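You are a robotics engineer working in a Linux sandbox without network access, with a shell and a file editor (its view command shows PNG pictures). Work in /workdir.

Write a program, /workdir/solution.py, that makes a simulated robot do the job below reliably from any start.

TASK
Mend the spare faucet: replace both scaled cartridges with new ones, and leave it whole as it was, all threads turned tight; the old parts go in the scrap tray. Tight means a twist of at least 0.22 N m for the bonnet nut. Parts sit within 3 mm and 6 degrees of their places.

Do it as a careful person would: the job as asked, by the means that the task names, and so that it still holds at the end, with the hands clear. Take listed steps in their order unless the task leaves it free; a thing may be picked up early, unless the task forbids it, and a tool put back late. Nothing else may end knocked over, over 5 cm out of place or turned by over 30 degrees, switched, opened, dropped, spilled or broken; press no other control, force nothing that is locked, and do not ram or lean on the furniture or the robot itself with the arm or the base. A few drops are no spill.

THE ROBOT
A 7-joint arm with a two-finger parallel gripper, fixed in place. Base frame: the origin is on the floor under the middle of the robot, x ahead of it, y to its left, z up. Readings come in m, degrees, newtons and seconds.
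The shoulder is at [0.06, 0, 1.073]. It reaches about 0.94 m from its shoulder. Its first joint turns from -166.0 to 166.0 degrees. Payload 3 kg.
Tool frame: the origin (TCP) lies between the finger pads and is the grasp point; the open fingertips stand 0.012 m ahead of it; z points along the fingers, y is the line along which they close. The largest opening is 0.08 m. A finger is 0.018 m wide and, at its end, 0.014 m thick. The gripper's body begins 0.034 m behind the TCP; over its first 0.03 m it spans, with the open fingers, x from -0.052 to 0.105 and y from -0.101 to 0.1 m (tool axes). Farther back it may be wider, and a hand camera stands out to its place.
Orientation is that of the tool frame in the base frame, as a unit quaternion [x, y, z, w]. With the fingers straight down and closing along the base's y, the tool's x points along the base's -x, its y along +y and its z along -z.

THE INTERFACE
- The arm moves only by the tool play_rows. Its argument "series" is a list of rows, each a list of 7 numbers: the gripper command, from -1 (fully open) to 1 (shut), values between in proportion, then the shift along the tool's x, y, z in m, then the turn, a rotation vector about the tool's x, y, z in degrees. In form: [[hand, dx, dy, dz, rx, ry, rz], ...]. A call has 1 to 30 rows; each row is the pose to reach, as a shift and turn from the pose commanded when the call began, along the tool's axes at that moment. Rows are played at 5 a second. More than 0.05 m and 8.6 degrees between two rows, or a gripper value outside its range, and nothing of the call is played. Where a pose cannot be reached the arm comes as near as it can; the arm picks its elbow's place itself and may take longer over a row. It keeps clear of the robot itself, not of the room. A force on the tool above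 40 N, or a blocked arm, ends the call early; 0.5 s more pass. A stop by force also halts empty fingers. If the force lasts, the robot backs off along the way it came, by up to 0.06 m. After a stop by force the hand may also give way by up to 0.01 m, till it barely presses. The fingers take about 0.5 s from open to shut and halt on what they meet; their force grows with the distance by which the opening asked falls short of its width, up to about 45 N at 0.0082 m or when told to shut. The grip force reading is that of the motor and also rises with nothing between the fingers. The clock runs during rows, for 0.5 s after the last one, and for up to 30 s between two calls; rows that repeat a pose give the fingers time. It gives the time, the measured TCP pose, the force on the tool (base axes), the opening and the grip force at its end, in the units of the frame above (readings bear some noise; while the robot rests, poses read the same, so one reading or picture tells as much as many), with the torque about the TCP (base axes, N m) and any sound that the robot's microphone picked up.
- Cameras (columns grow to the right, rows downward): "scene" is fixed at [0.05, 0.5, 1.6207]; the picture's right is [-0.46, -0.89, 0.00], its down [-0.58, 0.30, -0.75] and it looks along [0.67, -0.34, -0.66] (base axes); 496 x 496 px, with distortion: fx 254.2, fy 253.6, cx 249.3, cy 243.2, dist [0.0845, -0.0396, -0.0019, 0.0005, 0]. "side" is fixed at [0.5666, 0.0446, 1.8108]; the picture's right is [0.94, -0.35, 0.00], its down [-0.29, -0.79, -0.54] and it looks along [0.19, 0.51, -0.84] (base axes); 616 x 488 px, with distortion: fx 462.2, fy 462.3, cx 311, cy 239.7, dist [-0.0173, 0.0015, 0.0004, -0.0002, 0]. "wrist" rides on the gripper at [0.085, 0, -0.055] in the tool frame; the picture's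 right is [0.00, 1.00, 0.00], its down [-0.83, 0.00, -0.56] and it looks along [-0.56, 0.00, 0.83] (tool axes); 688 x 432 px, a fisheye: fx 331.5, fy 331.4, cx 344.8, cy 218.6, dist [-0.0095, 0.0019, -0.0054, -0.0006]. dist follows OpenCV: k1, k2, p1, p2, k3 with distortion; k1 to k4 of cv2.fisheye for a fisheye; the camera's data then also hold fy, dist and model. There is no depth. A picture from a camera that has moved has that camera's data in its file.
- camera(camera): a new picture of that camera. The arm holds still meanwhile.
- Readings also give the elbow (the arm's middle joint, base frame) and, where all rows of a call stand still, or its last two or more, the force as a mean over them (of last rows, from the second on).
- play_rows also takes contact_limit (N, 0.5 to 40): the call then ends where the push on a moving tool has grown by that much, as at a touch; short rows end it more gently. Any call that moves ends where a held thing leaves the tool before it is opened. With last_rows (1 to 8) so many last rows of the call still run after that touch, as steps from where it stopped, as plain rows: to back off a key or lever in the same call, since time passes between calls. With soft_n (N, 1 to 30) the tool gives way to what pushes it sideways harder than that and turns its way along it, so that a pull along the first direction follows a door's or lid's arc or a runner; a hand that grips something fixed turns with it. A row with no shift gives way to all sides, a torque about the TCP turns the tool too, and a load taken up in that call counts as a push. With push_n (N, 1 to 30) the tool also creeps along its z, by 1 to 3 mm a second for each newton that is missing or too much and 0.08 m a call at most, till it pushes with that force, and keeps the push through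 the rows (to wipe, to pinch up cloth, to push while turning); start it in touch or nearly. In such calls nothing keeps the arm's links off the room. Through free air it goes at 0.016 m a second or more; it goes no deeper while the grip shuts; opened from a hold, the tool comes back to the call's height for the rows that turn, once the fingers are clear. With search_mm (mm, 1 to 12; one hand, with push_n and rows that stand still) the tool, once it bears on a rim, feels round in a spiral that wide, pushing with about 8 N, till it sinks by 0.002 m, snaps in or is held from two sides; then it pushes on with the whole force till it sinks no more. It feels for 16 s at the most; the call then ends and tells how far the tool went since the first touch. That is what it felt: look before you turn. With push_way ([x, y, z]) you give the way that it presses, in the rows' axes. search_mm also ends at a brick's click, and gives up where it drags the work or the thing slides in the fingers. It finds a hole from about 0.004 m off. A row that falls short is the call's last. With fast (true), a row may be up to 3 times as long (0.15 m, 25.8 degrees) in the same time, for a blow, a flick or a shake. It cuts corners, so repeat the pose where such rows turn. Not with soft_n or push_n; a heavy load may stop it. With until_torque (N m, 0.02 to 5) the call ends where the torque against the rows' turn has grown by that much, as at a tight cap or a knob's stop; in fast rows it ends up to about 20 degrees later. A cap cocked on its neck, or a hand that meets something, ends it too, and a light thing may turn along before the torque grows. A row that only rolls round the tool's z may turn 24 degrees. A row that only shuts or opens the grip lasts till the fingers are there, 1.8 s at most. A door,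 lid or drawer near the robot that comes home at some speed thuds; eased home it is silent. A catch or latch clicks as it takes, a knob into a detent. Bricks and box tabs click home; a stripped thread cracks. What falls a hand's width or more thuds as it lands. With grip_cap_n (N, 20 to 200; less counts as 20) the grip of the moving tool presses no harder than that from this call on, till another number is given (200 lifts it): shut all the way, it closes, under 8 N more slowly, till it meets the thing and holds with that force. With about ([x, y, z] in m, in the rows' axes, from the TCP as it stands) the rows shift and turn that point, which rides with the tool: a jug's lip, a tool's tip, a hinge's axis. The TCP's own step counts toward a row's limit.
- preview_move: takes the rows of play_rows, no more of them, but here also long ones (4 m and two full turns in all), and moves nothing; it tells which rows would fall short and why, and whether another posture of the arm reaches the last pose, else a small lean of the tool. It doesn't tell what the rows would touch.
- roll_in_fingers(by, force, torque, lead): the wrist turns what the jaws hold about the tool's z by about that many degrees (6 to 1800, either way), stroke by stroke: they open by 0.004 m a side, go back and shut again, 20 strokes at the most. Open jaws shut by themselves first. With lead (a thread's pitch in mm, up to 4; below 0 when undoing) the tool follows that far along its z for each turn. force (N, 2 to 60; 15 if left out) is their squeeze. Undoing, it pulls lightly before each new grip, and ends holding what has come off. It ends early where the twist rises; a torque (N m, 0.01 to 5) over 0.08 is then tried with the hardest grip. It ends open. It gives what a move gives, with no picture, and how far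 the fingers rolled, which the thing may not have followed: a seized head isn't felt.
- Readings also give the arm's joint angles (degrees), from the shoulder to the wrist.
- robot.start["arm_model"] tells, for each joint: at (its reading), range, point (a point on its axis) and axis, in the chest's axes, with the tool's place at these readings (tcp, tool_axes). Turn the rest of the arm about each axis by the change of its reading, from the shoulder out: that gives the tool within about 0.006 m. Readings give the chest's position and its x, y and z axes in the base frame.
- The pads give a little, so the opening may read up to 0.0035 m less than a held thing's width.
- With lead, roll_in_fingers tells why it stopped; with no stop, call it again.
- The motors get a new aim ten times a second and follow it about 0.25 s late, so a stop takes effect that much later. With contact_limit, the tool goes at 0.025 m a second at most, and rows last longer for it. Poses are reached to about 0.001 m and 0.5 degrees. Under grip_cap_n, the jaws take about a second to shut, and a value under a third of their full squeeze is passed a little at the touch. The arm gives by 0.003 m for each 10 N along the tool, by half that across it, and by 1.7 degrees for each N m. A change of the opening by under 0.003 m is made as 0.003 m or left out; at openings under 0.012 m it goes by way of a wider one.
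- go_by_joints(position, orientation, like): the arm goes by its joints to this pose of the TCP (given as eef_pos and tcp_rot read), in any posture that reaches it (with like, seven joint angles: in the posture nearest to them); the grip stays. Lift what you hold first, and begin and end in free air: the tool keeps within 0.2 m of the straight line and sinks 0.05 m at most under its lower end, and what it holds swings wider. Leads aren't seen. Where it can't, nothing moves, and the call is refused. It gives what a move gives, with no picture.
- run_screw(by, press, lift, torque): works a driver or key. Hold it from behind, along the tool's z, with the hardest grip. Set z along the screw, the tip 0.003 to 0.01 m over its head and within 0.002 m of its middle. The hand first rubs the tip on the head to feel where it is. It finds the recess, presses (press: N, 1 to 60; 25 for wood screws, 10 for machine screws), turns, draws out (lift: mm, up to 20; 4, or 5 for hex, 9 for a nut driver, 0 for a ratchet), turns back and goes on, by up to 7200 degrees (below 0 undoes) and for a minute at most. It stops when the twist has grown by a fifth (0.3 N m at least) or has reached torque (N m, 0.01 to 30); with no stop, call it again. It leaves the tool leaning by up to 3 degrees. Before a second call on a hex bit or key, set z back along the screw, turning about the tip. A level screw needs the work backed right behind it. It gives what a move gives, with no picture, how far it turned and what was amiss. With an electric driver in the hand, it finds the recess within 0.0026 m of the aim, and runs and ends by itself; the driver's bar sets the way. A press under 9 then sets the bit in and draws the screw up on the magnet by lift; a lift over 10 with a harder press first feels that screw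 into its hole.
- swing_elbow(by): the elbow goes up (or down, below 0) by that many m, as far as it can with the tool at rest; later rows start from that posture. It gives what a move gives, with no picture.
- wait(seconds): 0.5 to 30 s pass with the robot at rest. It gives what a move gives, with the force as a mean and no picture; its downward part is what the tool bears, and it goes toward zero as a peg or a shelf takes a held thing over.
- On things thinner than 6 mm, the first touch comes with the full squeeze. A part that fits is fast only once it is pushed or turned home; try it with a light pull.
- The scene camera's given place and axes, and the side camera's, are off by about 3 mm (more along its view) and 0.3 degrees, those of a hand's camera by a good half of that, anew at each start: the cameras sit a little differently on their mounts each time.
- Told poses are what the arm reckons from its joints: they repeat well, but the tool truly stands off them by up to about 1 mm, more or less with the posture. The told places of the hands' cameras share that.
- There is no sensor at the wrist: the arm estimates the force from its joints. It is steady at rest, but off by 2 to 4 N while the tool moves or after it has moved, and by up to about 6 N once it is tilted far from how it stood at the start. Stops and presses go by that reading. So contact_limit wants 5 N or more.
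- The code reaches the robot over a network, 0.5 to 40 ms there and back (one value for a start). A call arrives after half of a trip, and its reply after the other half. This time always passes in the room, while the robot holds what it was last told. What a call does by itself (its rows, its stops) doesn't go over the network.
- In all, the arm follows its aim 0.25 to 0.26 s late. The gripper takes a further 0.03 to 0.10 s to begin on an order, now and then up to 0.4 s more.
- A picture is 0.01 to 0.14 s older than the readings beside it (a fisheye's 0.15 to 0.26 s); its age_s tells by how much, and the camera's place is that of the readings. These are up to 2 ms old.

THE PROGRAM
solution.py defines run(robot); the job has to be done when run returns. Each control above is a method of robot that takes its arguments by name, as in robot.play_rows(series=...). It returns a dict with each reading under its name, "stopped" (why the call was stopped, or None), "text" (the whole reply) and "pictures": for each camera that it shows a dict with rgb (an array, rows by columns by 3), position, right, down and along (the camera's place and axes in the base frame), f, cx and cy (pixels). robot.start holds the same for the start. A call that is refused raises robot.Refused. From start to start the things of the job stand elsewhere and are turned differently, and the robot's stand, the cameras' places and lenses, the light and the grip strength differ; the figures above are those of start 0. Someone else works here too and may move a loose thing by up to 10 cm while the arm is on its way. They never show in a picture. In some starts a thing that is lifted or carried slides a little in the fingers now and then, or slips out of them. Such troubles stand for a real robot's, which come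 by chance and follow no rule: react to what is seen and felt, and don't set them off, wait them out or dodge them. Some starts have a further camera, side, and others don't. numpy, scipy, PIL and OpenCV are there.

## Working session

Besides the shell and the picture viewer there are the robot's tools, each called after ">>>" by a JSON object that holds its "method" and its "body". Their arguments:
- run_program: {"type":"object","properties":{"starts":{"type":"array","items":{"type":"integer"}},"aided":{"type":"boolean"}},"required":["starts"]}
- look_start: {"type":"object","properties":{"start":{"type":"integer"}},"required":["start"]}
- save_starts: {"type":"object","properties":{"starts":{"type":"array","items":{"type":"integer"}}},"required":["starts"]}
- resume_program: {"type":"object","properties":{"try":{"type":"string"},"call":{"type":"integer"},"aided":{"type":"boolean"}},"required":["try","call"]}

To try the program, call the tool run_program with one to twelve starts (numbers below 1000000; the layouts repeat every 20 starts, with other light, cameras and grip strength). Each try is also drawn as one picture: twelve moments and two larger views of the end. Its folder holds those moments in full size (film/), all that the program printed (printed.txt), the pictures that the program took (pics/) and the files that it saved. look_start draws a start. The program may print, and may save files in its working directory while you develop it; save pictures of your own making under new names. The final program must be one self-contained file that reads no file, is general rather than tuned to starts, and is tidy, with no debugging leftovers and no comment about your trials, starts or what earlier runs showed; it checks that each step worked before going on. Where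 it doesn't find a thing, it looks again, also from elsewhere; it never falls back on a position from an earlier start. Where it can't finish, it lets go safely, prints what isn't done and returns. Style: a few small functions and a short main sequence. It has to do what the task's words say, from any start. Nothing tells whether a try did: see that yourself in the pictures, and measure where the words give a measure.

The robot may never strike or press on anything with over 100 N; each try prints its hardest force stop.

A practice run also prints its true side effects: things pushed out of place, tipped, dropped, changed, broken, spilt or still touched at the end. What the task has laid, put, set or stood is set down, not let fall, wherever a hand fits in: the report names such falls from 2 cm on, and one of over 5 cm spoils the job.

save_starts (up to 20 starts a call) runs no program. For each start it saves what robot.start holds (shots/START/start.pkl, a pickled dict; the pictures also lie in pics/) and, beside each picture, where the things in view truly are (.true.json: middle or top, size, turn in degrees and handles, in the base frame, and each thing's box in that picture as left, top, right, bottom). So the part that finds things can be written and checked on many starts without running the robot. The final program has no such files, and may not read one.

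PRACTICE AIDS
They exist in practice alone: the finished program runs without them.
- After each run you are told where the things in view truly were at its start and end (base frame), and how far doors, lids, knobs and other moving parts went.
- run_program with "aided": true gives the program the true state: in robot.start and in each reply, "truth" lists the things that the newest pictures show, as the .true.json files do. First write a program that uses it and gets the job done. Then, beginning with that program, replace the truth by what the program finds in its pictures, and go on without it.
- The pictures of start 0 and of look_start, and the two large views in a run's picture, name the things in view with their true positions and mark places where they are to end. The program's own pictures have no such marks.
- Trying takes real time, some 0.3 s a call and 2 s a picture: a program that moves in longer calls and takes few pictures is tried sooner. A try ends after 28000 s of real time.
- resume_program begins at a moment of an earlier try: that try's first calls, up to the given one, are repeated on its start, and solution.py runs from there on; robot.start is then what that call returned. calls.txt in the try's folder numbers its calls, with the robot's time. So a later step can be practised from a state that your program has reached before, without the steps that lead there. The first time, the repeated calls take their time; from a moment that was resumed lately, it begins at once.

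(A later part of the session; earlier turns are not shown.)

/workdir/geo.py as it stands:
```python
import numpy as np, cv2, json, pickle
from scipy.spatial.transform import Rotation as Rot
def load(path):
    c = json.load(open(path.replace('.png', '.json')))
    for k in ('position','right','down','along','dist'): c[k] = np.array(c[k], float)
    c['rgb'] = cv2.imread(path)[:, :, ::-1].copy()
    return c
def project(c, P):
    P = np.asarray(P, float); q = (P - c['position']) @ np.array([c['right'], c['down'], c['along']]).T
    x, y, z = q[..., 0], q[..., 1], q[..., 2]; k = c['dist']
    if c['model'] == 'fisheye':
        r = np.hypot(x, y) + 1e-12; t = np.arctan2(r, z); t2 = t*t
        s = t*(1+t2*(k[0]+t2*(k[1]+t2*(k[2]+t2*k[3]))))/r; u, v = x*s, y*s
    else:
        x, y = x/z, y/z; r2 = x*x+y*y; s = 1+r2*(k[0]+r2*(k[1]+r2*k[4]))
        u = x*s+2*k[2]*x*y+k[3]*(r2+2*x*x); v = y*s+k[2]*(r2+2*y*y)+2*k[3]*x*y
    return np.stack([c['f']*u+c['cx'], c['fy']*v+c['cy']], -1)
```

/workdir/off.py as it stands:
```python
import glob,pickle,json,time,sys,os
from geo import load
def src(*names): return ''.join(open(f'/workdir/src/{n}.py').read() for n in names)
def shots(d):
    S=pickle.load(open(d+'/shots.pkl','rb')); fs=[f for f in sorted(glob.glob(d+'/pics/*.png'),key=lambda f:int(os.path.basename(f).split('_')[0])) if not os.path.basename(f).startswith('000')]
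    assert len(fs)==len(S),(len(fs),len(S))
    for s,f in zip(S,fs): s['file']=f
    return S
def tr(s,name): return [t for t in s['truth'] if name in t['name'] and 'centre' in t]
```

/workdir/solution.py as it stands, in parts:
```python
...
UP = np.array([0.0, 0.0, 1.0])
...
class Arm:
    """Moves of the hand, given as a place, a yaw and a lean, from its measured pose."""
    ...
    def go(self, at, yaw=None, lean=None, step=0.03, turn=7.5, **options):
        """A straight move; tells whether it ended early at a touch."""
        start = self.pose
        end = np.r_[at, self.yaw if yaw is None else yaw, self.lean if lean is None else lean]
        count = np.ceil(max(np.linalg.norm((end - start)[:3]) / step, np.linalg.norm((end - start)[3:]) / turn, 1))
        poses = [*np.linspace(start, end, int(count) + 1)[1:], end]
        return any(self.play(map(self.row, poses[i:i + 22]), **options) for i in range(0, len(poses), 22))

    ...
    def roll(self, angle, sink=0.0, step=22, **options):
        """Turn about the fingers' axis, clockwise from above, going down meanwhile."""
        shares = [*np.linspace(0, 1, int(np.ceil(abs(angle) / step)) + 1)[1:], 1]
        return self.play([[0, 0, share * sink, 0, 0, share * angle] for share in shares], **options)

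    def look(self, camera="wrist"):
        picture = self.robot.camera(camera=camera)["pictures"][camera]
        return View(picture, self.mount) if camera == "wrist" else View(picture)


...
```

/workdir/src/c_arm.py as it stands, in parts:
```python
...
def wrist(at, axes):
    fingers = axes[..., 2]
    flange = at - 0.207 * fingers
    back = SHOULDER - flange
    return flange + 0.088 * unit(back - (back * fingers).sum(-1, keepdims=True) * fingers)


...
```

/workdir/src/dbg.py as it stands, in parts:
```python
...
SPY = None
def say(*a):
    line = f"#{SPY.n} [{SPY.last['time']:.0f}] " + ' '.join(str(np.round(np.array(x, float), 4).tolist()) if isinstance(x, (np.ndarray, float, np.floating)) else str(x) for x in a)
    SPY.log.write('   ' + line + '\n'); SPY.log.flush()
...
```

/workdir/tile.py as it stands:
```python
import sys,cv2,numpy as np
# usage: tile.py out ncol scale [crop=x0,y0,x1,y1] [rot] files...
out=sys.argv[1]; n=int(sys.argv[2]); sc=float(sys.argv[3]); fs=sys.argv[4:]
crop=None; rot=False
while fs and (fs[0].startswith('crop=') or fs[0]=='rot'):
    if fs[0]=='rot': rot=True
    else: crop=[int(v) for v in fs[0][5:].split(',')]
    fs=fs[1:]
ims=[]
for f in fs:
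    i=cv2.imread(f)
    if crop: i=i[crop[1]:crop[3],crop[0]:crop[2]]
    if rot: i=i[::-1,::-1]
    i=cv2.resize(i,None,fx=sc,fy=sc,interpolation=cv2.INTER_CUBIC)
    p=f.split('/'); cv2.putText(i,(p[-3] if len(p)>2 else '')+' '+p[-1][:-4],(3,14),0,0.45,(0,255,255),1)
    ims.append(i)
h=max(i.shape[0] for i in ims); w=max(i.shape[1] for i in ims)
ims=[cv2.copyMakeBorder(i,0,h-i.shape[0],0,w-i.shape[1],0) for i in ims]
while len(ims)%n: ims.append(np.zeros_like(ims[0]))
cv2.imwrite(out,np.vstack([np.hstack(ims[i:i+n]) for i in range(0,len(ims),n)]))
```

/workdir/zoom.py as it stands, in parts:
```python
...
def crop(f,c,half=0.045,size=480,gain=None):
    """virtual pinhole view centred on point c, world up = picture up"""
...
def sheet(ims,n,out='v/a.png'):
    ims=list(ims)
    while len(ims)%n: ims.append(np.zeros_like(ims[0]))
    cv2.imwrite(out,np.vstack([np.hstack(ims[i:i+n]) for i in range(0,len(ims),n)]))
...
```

```bash
cd /workdir && sed -n '/^32 /,/TROUBLE/p' runs/024_start18/log.txt | cut -c1-230; python3 - <<'E'
from off import *
S=shots('runs/024_start18')
os.system('python3 tile.py v/a.png 3 0.8 '+' '.join(s['file'] for s in S[12:18]))
E
```

```text
32 [72.3] grasp hot knob n=2 {'contact_limit': 12} p=[0.5062, 0.4159, 1.0021] yaw=42.9 lean=-0.3 F=[-0.2, -1.3, -0.1] Mz=0.0 w=0.0568 gf=0.0 q4=110.2 q7=-3.0 
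33 [74.3] grasp hot knob n=3 {'contact_limit': 8} p=[0.5071, 0.4163, 0.9703] yaw=42.9 lean=-0.3 F=[0.2, -0.2, 0.4] Mz=0.04 w=0.0568 gf=0.0 q4=111.7 q7=-4.4 
34 [75.8] grasp hot knob n=1  p=[0.5069, 0.4166, 0.9698] yaw=42.9 lean=-0.1 F=[0.9, 0.3, 1.0] Mz=0.04 w=0.0439 gf=39.0 q4=111.5 q7=-4.5 heard: pop
35 [77.1] lift hot knob n=2 {'contact_limit': 35} p=[0.5063, 0.4162, 0.986] yaw=42.9 lean=-0.1 F=[-0.8, -0.8, -0.9] Mz=-0.12 w=0.0439 gf=39.4 q4=110.9 q7=-4.1 
36 [78.0] lift hot knob n=2  p=[0.5074, 0.4164, 1.0047] yaw=42.9 lean=0.3 F=[-0.1, -2.0, -0.6] Mz=-0.08 w=0.0439 gf=39.2 q4=109.2 q7=-3.4 
   #37 [78] hang hot knob [1.1875, 0.125, 0.125, 2.625] 0.6579 ERR [0.1, 0.1, 0.6] tilt 1
   #37 [78] spot hot knob [0.4125, 0.475, 0.8786, 12.9228, 2.625] room 2 spare 0.0146
38 [80.7] set hot knob n=2  p=[0.5076, 0.4167, 1.0081] yaw=42.9 lean=0.0 F=[-0.4, -2.0, -0.5] Mz=-0.18 w=0.0439 gf=38.9 q4=109.2 q7=-3.7 
39 [82.7] set hot knob n=6  p=[0.4128, 0.4751, 1.0071] yaw=12.9 lean=2.5 F=[0.3, -0.9, 0.3] Mz=-0.11 w=0.0439 gf=38.8 q4=111.9 q7=36.6 
40 [84.2] set hot knob n=5  p=[0.4141, 0.4746, 0.9117] yaw=12.9 lean=2.5 F=[1.1, 0.2, 0.5] Mz=-0.07 w=0.0439 gf=38.6 q4=116.0 q7=33.1 
   #41 [84] hang hot knob [0.75, 0.25, 0.0, 0.625] 0.6264 ERR [-0.5, -0.3, 0.7] tilt 2
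42 [85.8] set hot knob n=2 {'contact_limit': 12} p=[0.4136, 0.4751, 0.8994] yaw=12.9 lean=3.0 F=[1.1, -1.1, 0.9] Mz=0.11 w=0.0439 gf=38.9 q4=116.0 q7=32.4 
43 [87.6] set hot knob n=2 {'contact_limit': 5} p=[0.413, 0.4753, 0.8804] yaw=12.9 lean=3.6 F=[-0.2, -1.1, 1.4] Mz=0.12 w=0.0439 gf=38.5 q4=115.6 q7=31.9 stopped in row 1: TOUCH
   #43 [88] gap [-0.2857, 0.3762, 1.8435]
44 [88.5] set hot knob n=1  p=[0.413, 0.4753, 0.8804] yaw=12.9 lean=3.6 F=[0.3, -0.7, 0.8] Mz=0.1 w=0.0571 gf=0.1 q4=115.6 q7=31.9 
45 [89.7] set hot knob n=3  p=[0.4131, 0.4756, 0.9192] yaw=12.9 lean=3.6 F=[0.5, -0.8, -0.3] Mz=-0.09 w=0.0571 gf=0.2 q4=114.9 q7=33.4 
46 [90.9] grasp sleeve n=1  p=[0.413, 0.4756, 0.9192] yaw=12.9 lean=3.6 F=[0.5, -0.8, -0.3] Mz=-0.07 w=0.0611 gf=0.1 q4=114.9 q7=33.3 
   #46 [91] grip sleeve [47.9901, 0.0] 4
47 [92.7] grasp sleeve n=4  p=[0.4129, 0.4747, 1.0011] yaw=12.9 lean=3.5 F=[-0.2, -0.8, 0.1] Mz=-0.03 w=0.0611 gf=0.0 q4=112.0 q7=35.4 
48 [94.4] grasp sleeve n=6  p=[0.5066, 0.4168, 1.0016] yaw=48.3 lean=0.2 F=[0.5, 0.5, 0.5] Mz=-0.06 w=0.0611 gf=0.1 q4=109.6 q7=-8.2 
   #49 [94] see sleeve [0.5038, 0.4189, 0.9056] moved [-2.5625, 2.8125, 0.0] match 0.1581 ERR [4.8, -3.1, -27.4] tilt 27
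   #49 [94] TROUBLE the sleeve is not where it was
```

View /workdir/v/a.png

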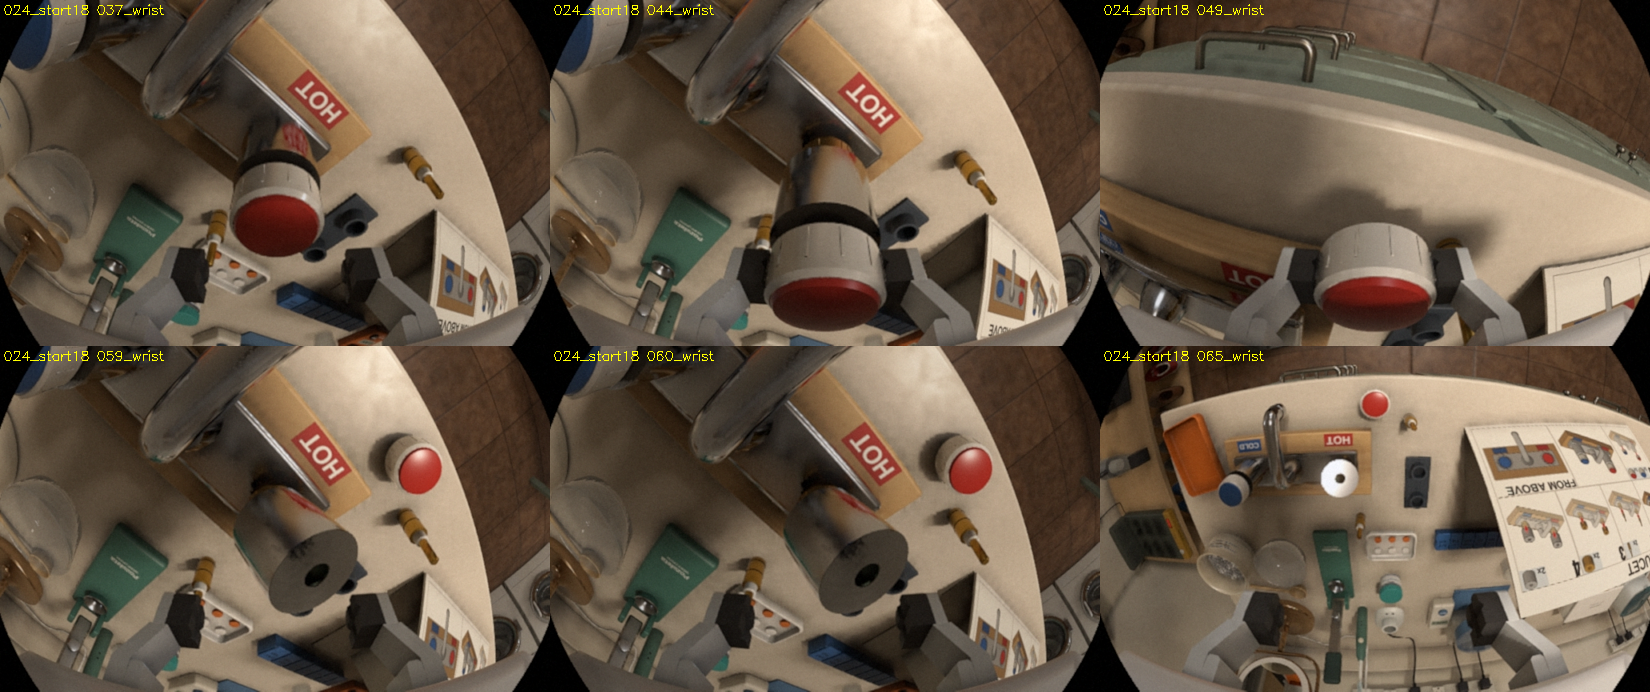

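```bash
cd /workdir && python3 - <<'E'
from off import *
from zoom import *
S=shots('runs/024_start18')
for s in S[12:16]:
    print(s['at'],[(t['name'],t['centre'],t.get('tilt'),t['size']) for t in s['truth'] if 'centre' in t and abs(t['centre'][1]-.417)<.03 and abs(t['centre'][0]-.5)<.03])
sheet([crop(S[13]['file'],(.506,.417,.955),0.06,600),crop(S[12]['file'],(.506,.417,.955),0.06,600),crop(S[15]['file'],(.506,.417,.955),0.06,600)],3)
E
grep -h -E "pop|heard" runs/0[01]*/printed.txt | cut -c1-220; sed -n '/^def run/,$p' runs/004_start18/solution.py | head -30; grep "^\[" runs/004_start18/printed.txt | cut -c1-170 | tail -12
```

```text
[0.5069, 0.4165, 1.0101] [('trim sleeve', [0.506, 0.417, 0.928], 0, [0.048, 0.048, 0.044]), ('hot knob', [0.506, 0.417, 0.968], 0, [0.044, 0.044, 0.034])]
[0.5074, 0.4164, 1.0047] [('trim sleeve', [0.507, 0.416, 0.963], 1, [0.048, 0.048, 0.044]), ('bonnet nut', [0.507, 0.416, 0.931], 0, [0.036, 0.036, 0.027]), ('hot knob', [0.507, 0.416, 1.002], 1, [0.044, 0.044, 0.034])]
[0.4141, 0.4746, 0.9117] [('trim sleeve', [0.499, 0.422, 0.955], 27, [0.048, 0.048, 0.044])]
[0.5066, 0.4168, 1.0016] [('trim sleeve', [0.499, 0.422, 0.955], 27, [0.048, 0.048, 0.044]), ('bonnet nut', [0.507, 0.416, 0.931], 0, [0.036, 0.036, 0.027])]
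[188.5] up: p=[0.4168, 0.2597, 1.0581] e=[-1.1, 1.3, -0.1] [-0.6, 0.2, -0.2] yaw=90.2 F=[-0.6, 0.2, 0.6] M=[0.01, -0.19, -0.08] w=0.0502 gf=0.0 heard: thud, thud | stops so far: 1, the hardest at 47 N
def run(robot):
    a = Arm(robot)
    print(robot.start['truth'])
    a.go([0.28, 0.6, 1.2], down(0,-20)); a.log('a');
    a.go([0.36, 0.76, 1.13], down(0,-35)); a.log('a'); a.snap()
    a.go([0.40, 0.74, 1.13], down(-10,-35)); a.log('a'); a.snap()
    a.go([0.30, 0.6, 1.15], down(0,-20)); a.log('a');
    a.go([0.45, 0.267, 1.10], down(0,0)); a.log('a'); 
    a.go([0.503, 0.267, 1.03], down(0,0)); a.log('a'); 
    a.go([0.503, 0.267, 0.972], down(0,0), contact_limit=10); a.log('a'); a.snap()
    a.grip(0.0); a.log('grip'); print(a.r['text'])
    for i in range(12):
        a.take(robot.play_rows(series=[[1,0,0,-0.002,0,0,0]])); a.log('up')
    print(a.r['text'])
    a.go([0.503, 0.267, 1.05]); a.log('up'); a.snap(); tr(robot.camera(camera='scene'), 'knob','sleeve','nut','cartridge')
    a.go([0.43, 0.215, 1.05]); a.snap(); a.snap('side')
[17.6] up: p=[0.5033, 0.2667, 0.9762] yaw=0.2 F=[0.3, 0.3, -0.4] M=[0.03, 0.02, 0.08] w=0.0439 gf=38.9 j=[48.5, 2.0, -17.4, 131.3, 0.1, 46.8, 30.8] stopped=None
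[18.3] up: p=[0.503, 0.2664, 0.978] yaw=0.2 F=[-0.3, 0.1, -0.6] M=[0.04, -0.03, 0.01] w=0.0439 gf=38.9 j=[48.5, 1.8, -17.4, 131.2, 0.0, 47.1, 30.9] stopped=None
[19.0] up: p=[0.5031, 0.2664, 0.9799] yaw=0.2 F=[0.0, -0.3, -0.3] M=[-0.07, -0.03, -0.02] w=0.0439 gf=39.4 j=[48.5, 1.6, -17.4, 131.1, 0.0, 47.3, 30.9] stopped=None
[19.7] up: p=[0.5032, 0.2666, 0.9821] yaw=0.2 F=[-0.4, -0.5, -0.2] M=[0.03, -0.06, -0.1] w=0.0439 gf=38.5 j=[48.4, 1.4, -17.3, 131.0, -0.1, 47.6, 31.0] stopped=None
[20.5] up: p=[0.5034, 0.2664, 0.9843] yaw=0.2 F=[0.1, -0.3, 0.0] M=[-0.01, 0.04, -0.09] w=0.0439 gf=39.2 j=[48.4, 1.2, -17.3, 130.9, -0.2, 47.9, 31.0] stopped=None
[21.2] up: p=[0.5032, 0.2665, 0.9861] yaw=0.2 F=[0.1, -0.5, 0.1] M=[0.09, -0.03, -0.08] w=0.0439 gf=39.3 j=[48.4, 1.0, -17.3, 130.8, -0.3, 48.2, 31.1] stopped=None
[21.9] up: p=[0.5027, 0.2667, 0.9885] yaw=0.2 F=[0.8, -1.3, -0.4] M=[0.14, -0.08, -0.03] w=0.0439 gf=38.4 j=[48.4, 0.7, -17.3, 130.8, -0.4, 48.5, 31.2] stopped=None
[22.7] up: p=[0.5025, 0.2665, 0.9905] yaw=0.2 F=[0.7, -1.3, -0.8] M=[0.11, -0.09, -0.09] w=0.0439 gf=39.0 j=[48.4, 0.6, -17.2, 130.7, -0.4, 48.8, 31.2] stopped=None
[23.4] up: p=[0.5025, 0.2668, 0.9924] yaw=0.2 F=[0.3, -0.8, -0.6] M=[0.09, -0.03, -0.1] w=0.0439 gf=38.9 j=[48.4, 0.4, -17.2, 130.6, -0.5, 49.1, 31.3] stopped=None
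[24.1] up: p=[0.5027, 0.2665, 0.9941] yaw=0.2 F=[0.0, -0.7, -1.0] M=[-0.02, 0.06, -0.05] w=0.0439 gf=39.2 j=[48.4, 0.2, -17.2, 130.4, -0.6, 49.3, 31.3] stopped=None
[24.8] up: p=[0.5028, 0.2665, 0.9962] yaw=0.2 F=[-0.1, -0.6, -1.3] M=[0.02, 0.08, -0.09] w=0.0439 gf=38.7 j=[48.3, 0.0, -17.2, 130.3, -0.6, 49.6, 31.4] stopped=None
[25.8] up: p=[0.5027, 0.2674, 1.0503] yaw=0.2 F=[0.2, -0.8, -1.6] M=[0.11, -0.05, -0.05] w=0.0439 gf=39.4 j=[47.9, -4.0, -16.4, 126.3, -2.0, 57.6, 32.4] stopped=None
```

View /workdir/v/a.png

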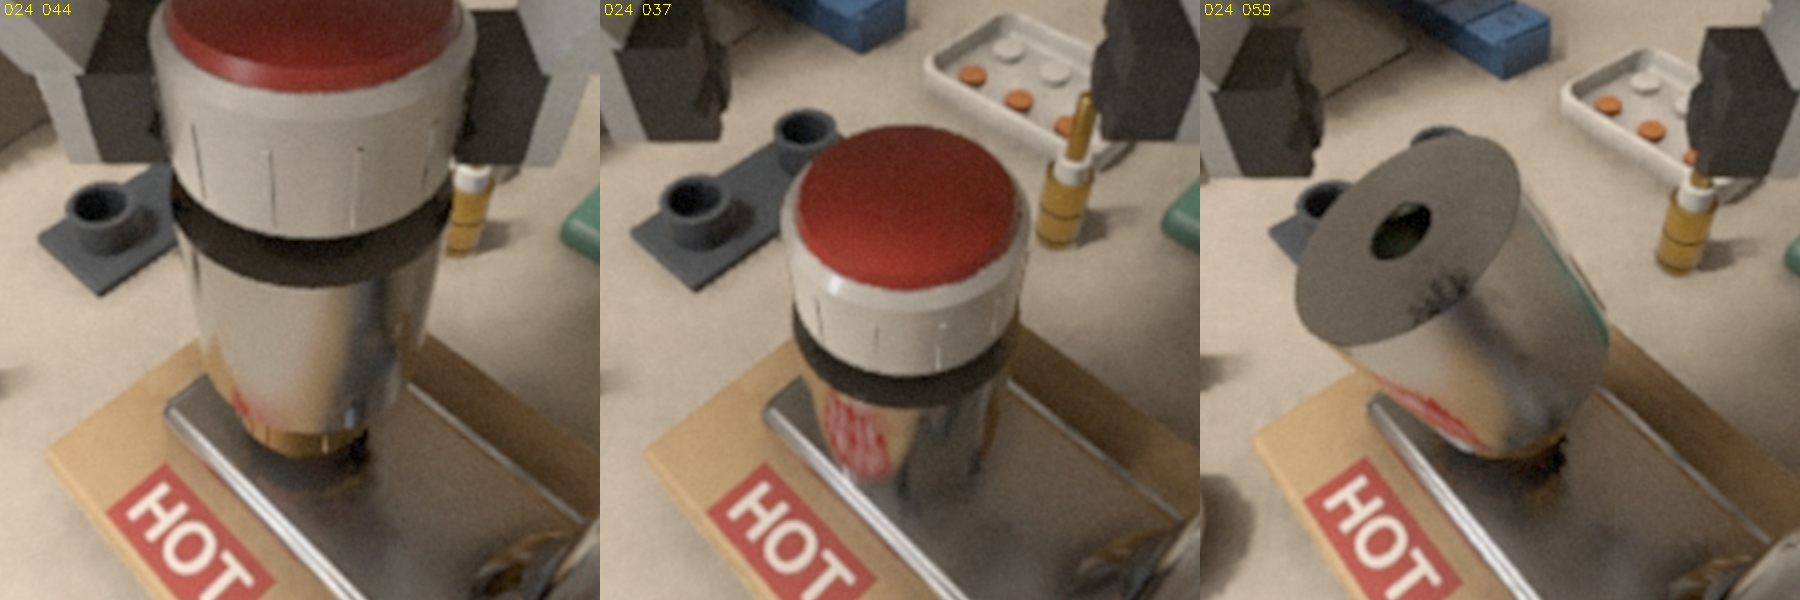

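```bash
cd /workdir && grep -v "^    " runs/004_start18/printed.txt | sed -n '9,34p' | cut -c1-200; echo ----; grep "^\[" runs/005_start18/printed.txt | sed -n '5,16p' | cut -c1-150; echo; grep -h -i -c pop runs/0*/printed.txt | tr '\n' ' '; grep -i -E "heard|click" runs/0*/calls.txt runs/0*/log.txt | cut -c1-200 | head; grep "^\[" runs/017_start18/printed.txt | cut -c1-150 | tail -12
```

```text
[16.1] grip: p=[0.5031, 0.2668, 0.9724] yaw=0.2 F=[1.1, -1.0, 0.4] M=[0.2, 0.08, 0.14] w=0.0439 gf=39.1 j=[48.5, 2.4, -17.4, 131.6, 0.3, 46.2, 30.6] stopped=None
time: 16.1
eef_pos: [0.5031, 0.2668, 0.9724]
tcp_rot: [-0.002, 1.0, -0.003, 0.003]
wrist_force: [1.1, -1.0, 0.4]
mean force: [1.2, -1.06, 0.44]
moment: [0.2, 0.08, 0.14]
grip_width: 0.0439
gripper_force: 39.1
joint angles: [48.5, 2.4, -17.4, 131.6, 0.3, 46.2, 30.6]
elbow: [0.139, 0.0521, 1.3849]
joints allow a turn about the tool's z of: [80.0, -240.0]
chest position: [-0.0001, 0.0001, 1.073]
chest axes: [[1.0, 0.0, 0.0], [0.0, 1.0, 0.0], [0.0, 0.0, 1.0]]
[16.8] up: p=[0.5031, 0.2668, 0.9724] yaw=0.2 F=[1.9, -0.4, -4.7] M=[0.2, 0.09, 0.16] w=0.0439 gf=38.7 j=[48.5, 2.3, -17.4, 131.6, 0.3, 46.2, 30.6] stopped=None
[17.6] up: p=[0.5033, 0.2667, 0.9762] yaw=0.2 F=[0.3, 0.3, -0.4] M=[0.03, 0.02, 0.08] w=0.0439 gf=38.9 j=[48.5, 2.0, -17.4, 131.3, 0.1, 46.8, 30.8] stopped=None
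[18.3] up: p=[0.503, 0.2664, 0.978] yaw=0.2 F=[-0.3, 0.1, -0.6] M=[0.04, -0.03, 0.01] w=0.0439 gf=38.9 j=[48.5, 1.8, -17.4, 131.2, 0.0, 47.1, 30.9] stopped=None
[19.0] up: p=[0.5031, 0.2664, 0.9799] yaw=0.2 F=[0.0, -0.3, -0.3] M=[-0.07, -0.03, -0.02] w=0.0439 gf=39.4 j=[48.5, 1.6, -17.4, 131.1, 0.0, 47.3, 30.9] stopped=None
[19.7] up: p=[0.5032, 0.2666, 0.9821] yaw=0.2 F=[-0.4, -0.5, -0.2] M=[0.03, -0.06, -0.1] w=0.0439 gf=38.5 j=[48.4, 1.4, -17.3, 131.0, -0.1, 47.6, 31.0] stopped=None
[20.5] up: p=[0.5034, 0.2664, 0.9843] yaw=0.2 F=[0.1, -0.3, 0.0] M=[-0.01, 0.04, -0.09] w=0.0439 gf=39.2 j=[48.4, 1.2, -17.3, 130.9, -0.2, 47.9, 31.0] stopped=None
[21.2] up: p=[0.5032, 0.2665, 0.9861] yaw=0.2 F=[0.1, -0.5, 0.1] M=[0.09, -0.03, -0.08] w=0.0439 gf=39.3 j=[48.4, 1.0, -17.3, 130.8, -0.3, 48.2, 31.1] stopped=None
[21.9] up: p=[0.5027, 0.2667, 0.9885] yaw=0.2 F=[0.8, -1.3, -0.4] M=[0.14, -0.08, -0.03] w=0.0439 gf=38.4 j=[48.4, 0.7, -17.3, 130.8, -0.4, 48.5, 31.2] stopped=None
[22.7] up: p=[0.5025, 0.2665, 0.9905] yaw=0.2 F=[0.7, -1.3, -0.8] M=[0.11, -0.09, -0.09] w=0.0439 gf=39.0 j=[48.4, 0.6, -17.2, 130.7, -0.4, 48.8, 31.2] stopped=None
[23.4] up: p=[0.5025, 0.2668, 0.9924] yaw=0.2 F=[0.3, -0.8, -0.6] M=[0.09, -0.03, -0.1] w=0.0439 gf=38.9 j=[48.4, 0.4, -17.2, 130.6, -0.5, 49.1, 31.3] stopped=None
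[24.1] up: p=[0.5027, 0.2665, 0.9941] yaw=0.2 F=[0.0, -0.7, -1.0] M=[-0.02, 0.06, -0.05] w=0.0439 gf=39.2 j=[48.4, 0.2, -17.2, 130.4, -0.6, 49.3, 31.3] stopped=None
[24.8] up: p=[0.5028, 0.2665, 0.9962] yaw=0.2 F=[-0.1, -0.6, -1.3] M=[0.02, 0.08, -0.09] w=0.0439 gf=38.7 j=[48.3, 0.0, -17.2, 130.3, -0.6, 49.6, 31.4] stopped=None
----
[42.9] at sleeve: p=[0.5027, 0.2684, 0.9398] e=[-0.3, 1.4, -3.2] [1.1, 0.3, 0.3] yaw=89.7 F=[0.3, -0.6, 3.6] M=[0.06, 0.03, 0.03] w=0.068 gf=0.0 
[44.5] grip: p=[0.5027, 0.268, 0.9398] e=[-0.3, 1.0, -3.2] [1.2, 0.2, 0.3] yaw=89.7 F=[0.2, -0.5, 4.0] M=[0.09, 0.08, 0.08] w=0.0475 gf=38.8 
[45.3] up: p=[0.5026, 0.2677, 0.9402] e=[-0.4, 0.7, -4.8] [1.2, 0.2, 0.3] yaw=89.7 F=[0.5, -0.5, 0.3] M=[0.03, 0.1, 0.08] w=0.0475 gf=38.4 
[46.0] up: p=[0.5028, 0.268, 0.9433] e=[-0.2, 1.0, -3.7] [1.3, 0.2, 0.3] yaw=89.7 F=[0.9, -0.1, 0.0] M=[0.0, 0.07, -0.1] w=0.0475 gf=38.7 
[46.7] up: p=[0.5026, 0.268, 0.9452] e=[-0.4, 1.0, -3.8] [1.3, 0.2, 0.3] yaw=89.7 F=[1.1, -0.4, -0.7] M=[0.11, 0.01, -0.1] w=0.0475 gf=38.9 
[47.4] up: p=[0.5027, 0.2679, 0.947] e=[-0.3, 0.9, -4.0] [1.3, 0.2, 0.3] yaw=89.7 F=[1.0, -0.3, -0.7] M=[0.04, 0.11, -0.05] w=0.0475 gf=39.6 
[48.2] up: p=[0.5026, 0.268, 0.9491] e=[-0.4, 1.0, -3.9] [1.3, 0.2, 0.3] yaw=89.7 F=[0.8, -0.1, -0.2] M=[0.0, 0.03, -0.22] w=0.0475 gf=39.1 
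[48.9] up: p=[0.5028, 0.268, 0.9511] e=[-0.2, 1.0, -3.9] [1.3, 0.2, 0.3] yaw=89.7 F=[0.7, -0.2, -0.4] M=[-0.06, -0.04, -0.07] w=0.0475 gf=39.8 
[52.2] up: p=[0.5015, 0.2683, 1.0211] e=[-1.5, 1.3, -3.9] [1.3, 0.2, 0.2] yaw=89.8 F=[-0.1, -0.5, 1.1] M=[0.16, -0.04, -0.09] w=0.0465 gf=39.1 
[53.1] a: p=[0.5737, 0.3165, 1.0254] e=[0.0, 0.0, 0.0] [0.0, 0.0, 0.0] yaw=90.0 F=[-1.1, -0.7, -0.1] M=[0.02, -0.22, -0.07] w=0.0 gf=30.9 stopped in r
[54.4] a: p=[0.5944, 0.3266, 0.9362] e=[0.0, 0.0, 0.0] [0.0, 0.0, 0.0] yaw=89.9 F=[-0.8, -1.4, 0.5] M=[0.21, -0.18, 0.02] w=0.0 gf=30.9 stops so far: 
[55.5] touch: p=[0.5955, 0.3266, 0.9348] e=[0.0, 0.0, 0.0] [0.0, 0.0, 0.0] yaw=90.0 F=[0.9, -1.3, 0.1] M=[0.17, 0.13, 0.06] w=0.0 gf=30.0 stops so far

0 0 0 0 0 0 0 0 0 0 0 0 0 0 0 0 0 0 0 0 0 0 0 0 0 0 0 0 runs/024_start18/log.txt:34 [75.8] grasp hot knob n=1  p=[0.5069, 0.4166, 0.9698] yaw=42.9 lean=-0.1 F=[0.9, 0.3, 1.0] Mz=0.04 w=0.0439 gf=39.0 q4=111.5 q7=-4.5 heard: pop
[417.2] at: p=[0.5981, 0.2401, 0.8814] e=[0.1, 0.1, -0.6] [0.1, -0.0, -0.0] yaw=179.9 F=[0.3, -0.5, 1.6] M=[0.09, 0.05, 0.08] w=0.0799 gf=0.1 
[418.9] grip: p=[0.598, 0.2401, 0.8812] e=[0.0, 0.1, -0.8] [0.0, 0.0, 0.0] yaw=179.9 F=[0.3, -0.4, 1.6] M=[0.06, 0.06, 0.07] w=0.0439 gf=38.9 
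[425.7] on 0.004: p=[0.507, 0.2674, 0.9952] e=[0.0, 0.0, 0.0] [0.0, 0.0, 0.0] yaw=179.9 F=[0.6, -1.1, 2.2] M=[0.11, -0.02, 0.1] w=0.0439 gf=38.9 stopp
[430.8] on 0.003: p=[0.5059, 0.2668, 0.9937] e=[0.0, 0.0, 0.0] [0.0, 0.0, 0.0] yaw=179.9 F=[0.4, -2.4, 0.6] M=[0.24, 0.06, -0.03] w=0.0439 gf=39.1 sto
[433.8] on 0.002: p=[0.5044, 0.267, 0.9919] e=[0.0, 0.0, 0.0] [0.0, 0.0, 0.0] yaw=179.9 F=[-3.4, -1.4, 4.3] M=[0.05, 0.14, -0.11] w=0.0439 gf=39.5 sto
[437.7] on 0.001: p=[0.5036, 0.2669, 0.973] e=[0.0, 0.0, 0.0] [0.0, 0.0, 0.0] yaw=179.9 F=[-2.7, -3.0, 3.5] M=[0.31, -0.07, 0.04] w=0.0439 gf=39.0 sto
```

```bash
cd /workdir && python3 - <<'E'
from off import *
S=shots('runs/024_start18')
im=__import__('cv2').imread(glob.glob('runs/00[23]_start*/pics/*wrist.png')[0])
print(sorted(glob.glob('runs/004_start18/pics/*.png'))[:8])
E
python3 tile.py v/a.png 1 2.2 rot crop=60,0,640,400 runs/004_start18/pics/$(ls runs/004_start18/pics | grep wrist.png | sed -n 3p)
```

```text
['runs/004_start18/pics/000_scene.png', 'runs/004_start18/pics/000_side.png', 'runs/004_start18/pics/000_wrist.png', 'runs/004_start18/pics/003_wrist.png', 'runs/004_start18/pics/005_wrist.png', 'runs/004_start18/pics/012_wrist.png', 'runs/004_start18/pics/029_wrist.png', 'runs/004_start18/pics/030_scene.png']
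```

View /workdir/v/a.png

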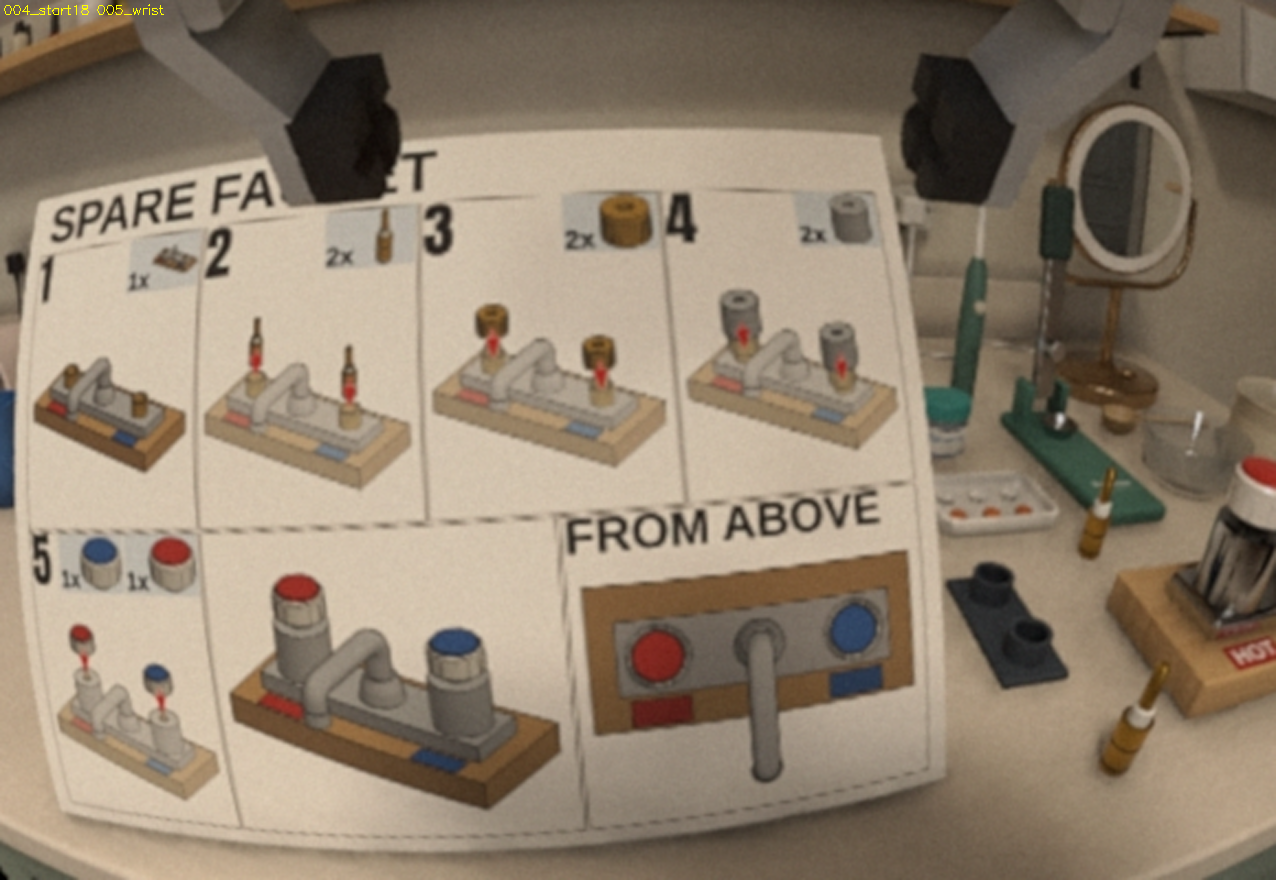

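```bash
cd /workdir && sed -n '30,50p' runs/024_start18/calls.txt | cut -c1-150; cat > src/x_exp.py <<'E'

def tt(arm, tag):
    arm.look('side')
    say(tag, arm.at, arm.reply['wrist_force'], [(t['name'][:9], t['centre'], t.get('tilt'), t['yaw']) for t in SPY.truth if 'centre' in t and ('hot knob' in t['name'] or 'sleeve' in t['name'] and t['centre'][1] > 0.35)])
def run(robot):
    arm = Arm(robot); arm.order = 1.0
    tt(arm, 'start')
    arm.go(arm.at + 0.06 * UP); tt(arm, 'up')
    arm.roll(-40); tt(arm, 'roll')
    arm.go(arm.at, lean=40); tt(arm, 'lean'); arm.look()
    arm.go(arm.at + [-0.03, 0, 0.0]); tt(arm, 'moved')
E
cat > mx.sh <<'E'
#!/bin/bash
cd /workdir; cat src/[a-h]_*.py src/x_exp.py src/dbg.py > solution.py; python3 -m py_compile solution.py
E
chmod +x mx.sh; ./mx.sh
```

```text
30 71.0 s play_rows
31 71.0 s camera
32 72.3 s play_rows
33 74.3 s play_rows
34 75.8 s play_rows
35 77.1 s play_rows
36 78.0 s play_rows
37 78.1 s camera
38 80.7 s play_rows
39 82.7 s play_rows
40 84.2 s play_rows
41 84.2 s camera
42 85.8 s play_rows
43 87.6 s play_rows
44 88.5 s play_rows
45 89.7 s play_rows
46 90.9 s play_rows
47 92.7 s play_rows
48 94.4 s play_rows
49 94.5 s camera
50 94.6 s camera
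```

>>> {"method": "resume_program", "body": {"try": "024_start18", "call": 36, "aided": true}}

```text
start 18: the program ran to its end; ended at 84 s after 10 calls; force stops 0; side effects: fc knob hot is still touched; picture: runs/025_start18/film.png
truly, at the start (base frame, m): spare faucet middle [0.475, 0.342, 0.919], turned -91.0 degrees; brass cartridge middle [0.44, 0.527, 0.894], turned 126.0 degrees; trim sleeve middle [0.506, 0.417, 0.928], turned -91.0 degrees; brass cartridge middle [0.623, 0.443, 0.894], turned -165.0 degrees; trim sleeve middle [0.503, 0.267, 0.928], turned -91.0 degrees; hot knob middle [0.506, 0.417, 0.968], turned -91.0 degrees; cold knob middle [0.503, 0.267, 0.968], turned -91.0 degrees; scrap tray top [0.47, 0.13, 0.864], turned -80.0 degrees
truly, at the end (base frame, m): spare faucet middle [0.475, 0.342, 0.919], turned -91.0 degrees; brass cartridge middle [0.44, 0.527, 0.894], turned 126.0 degrees; trim sleeve middle [0.474, 0.39, 1.032], turned -44.0 degrees; brass cartridge middle [0.623, 0.443, 0.894], turned -165.0 degrees; trim sleeve middle [0.503, 0.267, 0.928], turned -91.0 degrees; bonnet nut middle [0.507, 0.416, 0.931], turned -91.0 degrees; hot knob middle [0.477, 0.415, 1.062], turned -44.0 degrees; cold knob middle [0.503, 0.267, 0.968], turned -91.0 degrees; scrap tray top [0.47, 0.13, 0.864], turned -80.0 degrees; cartridge holder middle [0.555, 0.545, 0.871], turned -90.0 degrees; vitamin tablet middle [0.676, 0.474, 0.867], turned -90.0 degrees; vitamin tablet middle [0.676, 0.502, 0.867], turned -90.0 degrees; vitamin tablet middle [0.676, 0.53, 0.867], turned -90.0 degrees; tablet dish middle [0.69, 0.5, 0.868], turned -90.0 degrees; calcium tablet middle [0.704, 0.474, 0.867], turned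 -90.0 degrees; calcium tablet middle [0.704, 0.502, 0.867], turned -90.0 degrees
truly, parts that move: saturday morning lid turns from 0 (shut) to 110 (open) degrees: -0 at the start, -0 to -0 on the way, -0 at the end; friday morning lid turns from 0 (shut) to 110 (open) degrees: -0 at the start, -0 to -0 on the way, -0 at the end; top right bench drawer slides from 0 (shut) to 359 (open) mm: 0 at the start, 0 to 0 on the way, 0 at the end
cpu 0
```

```bash
cd /workdir && cut -c1-220 runs/025*/log.txt
```

```text
   #1 [78] start [0.5075, 0.4164, 1.0045] [-0.1, -2.0, -0.6] [('trim slee', [0.507, 0.416, 0.963], 1, -91.0), ('hot knob', [0.507, 0.416, 1.002], 1, -91.0)]
2 [79.4]  n=4  p=[0.5071, 0.4161, 1.0647] yaw=42.9 lean=-0.0 F=[0.0, -0.9, -1.1] Mz=-0.13 w=0.0439 gf=39.6 q4=105.0 q7=-2.6 
   #3 [79] up [0.5071, 0.4161, 1.0647] [0.0, -0.9, -1.1] [('trim slee', [0.507, 0.416, 1.023], 0, -91.0), ('hot knob', [0.507, 0.416, 1.062], 0, -91.0)]
4 [80.6]  n=3  p=[0.5068, 0.4166, 1.0647] yaw=82.7 lean=0.1 F=[-0.1, -1.6, -1.0] Mz=-0.17 w=0.0439 gf=38.8 q4=104.9 q7=-41.7 
   #5 [81] roll [0.5068, 0.4166, 1.0647] [-0.1, -1.6, -1.0] [('trim slee', [0.507, 0.416, 1.023], 0, -52.0), ('hot knob', [0.507, 0.416, 1.062], 0, -52.0)]
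6 [82.6]  n=7  p=[0.5068, 0.4166, 1.0649] yaw=82.9 lean=40.0 F=[-0.1, -0.2, -0.1] Mz=-0.18 w=0.0439 gf=39.1 q4=68.3 q7=-38.1 
   #7 [83] lean [0.5068, 0.4166, 1.0649] [-0.1, -0.2, -0.1] [('trim slee', [0.504, 0.39, 1.033], 40, -44.0), ('hot knob', [0.507, 0.415, 1.063], 40, -44.0)]
9 [83.8]  n=3  p=[0.4769, 0.4167, 1.0639] yaw=82.9 lean=40.0 F=[1.4, -0.9, -0.6] Mz=-0.25 w=0.0439 gf=39.0 q4=75.5 q7=-35.0 
   #10 [84] moved [0.4769, 0.4167, 1.0639] [1.4, -0.9, -0.6] [('trim slee', [0.474, 0.39, 1.032], 40, -44.0), ('hot knob', [0.477, 0.415, 1.062], 40, -44.0)]
```

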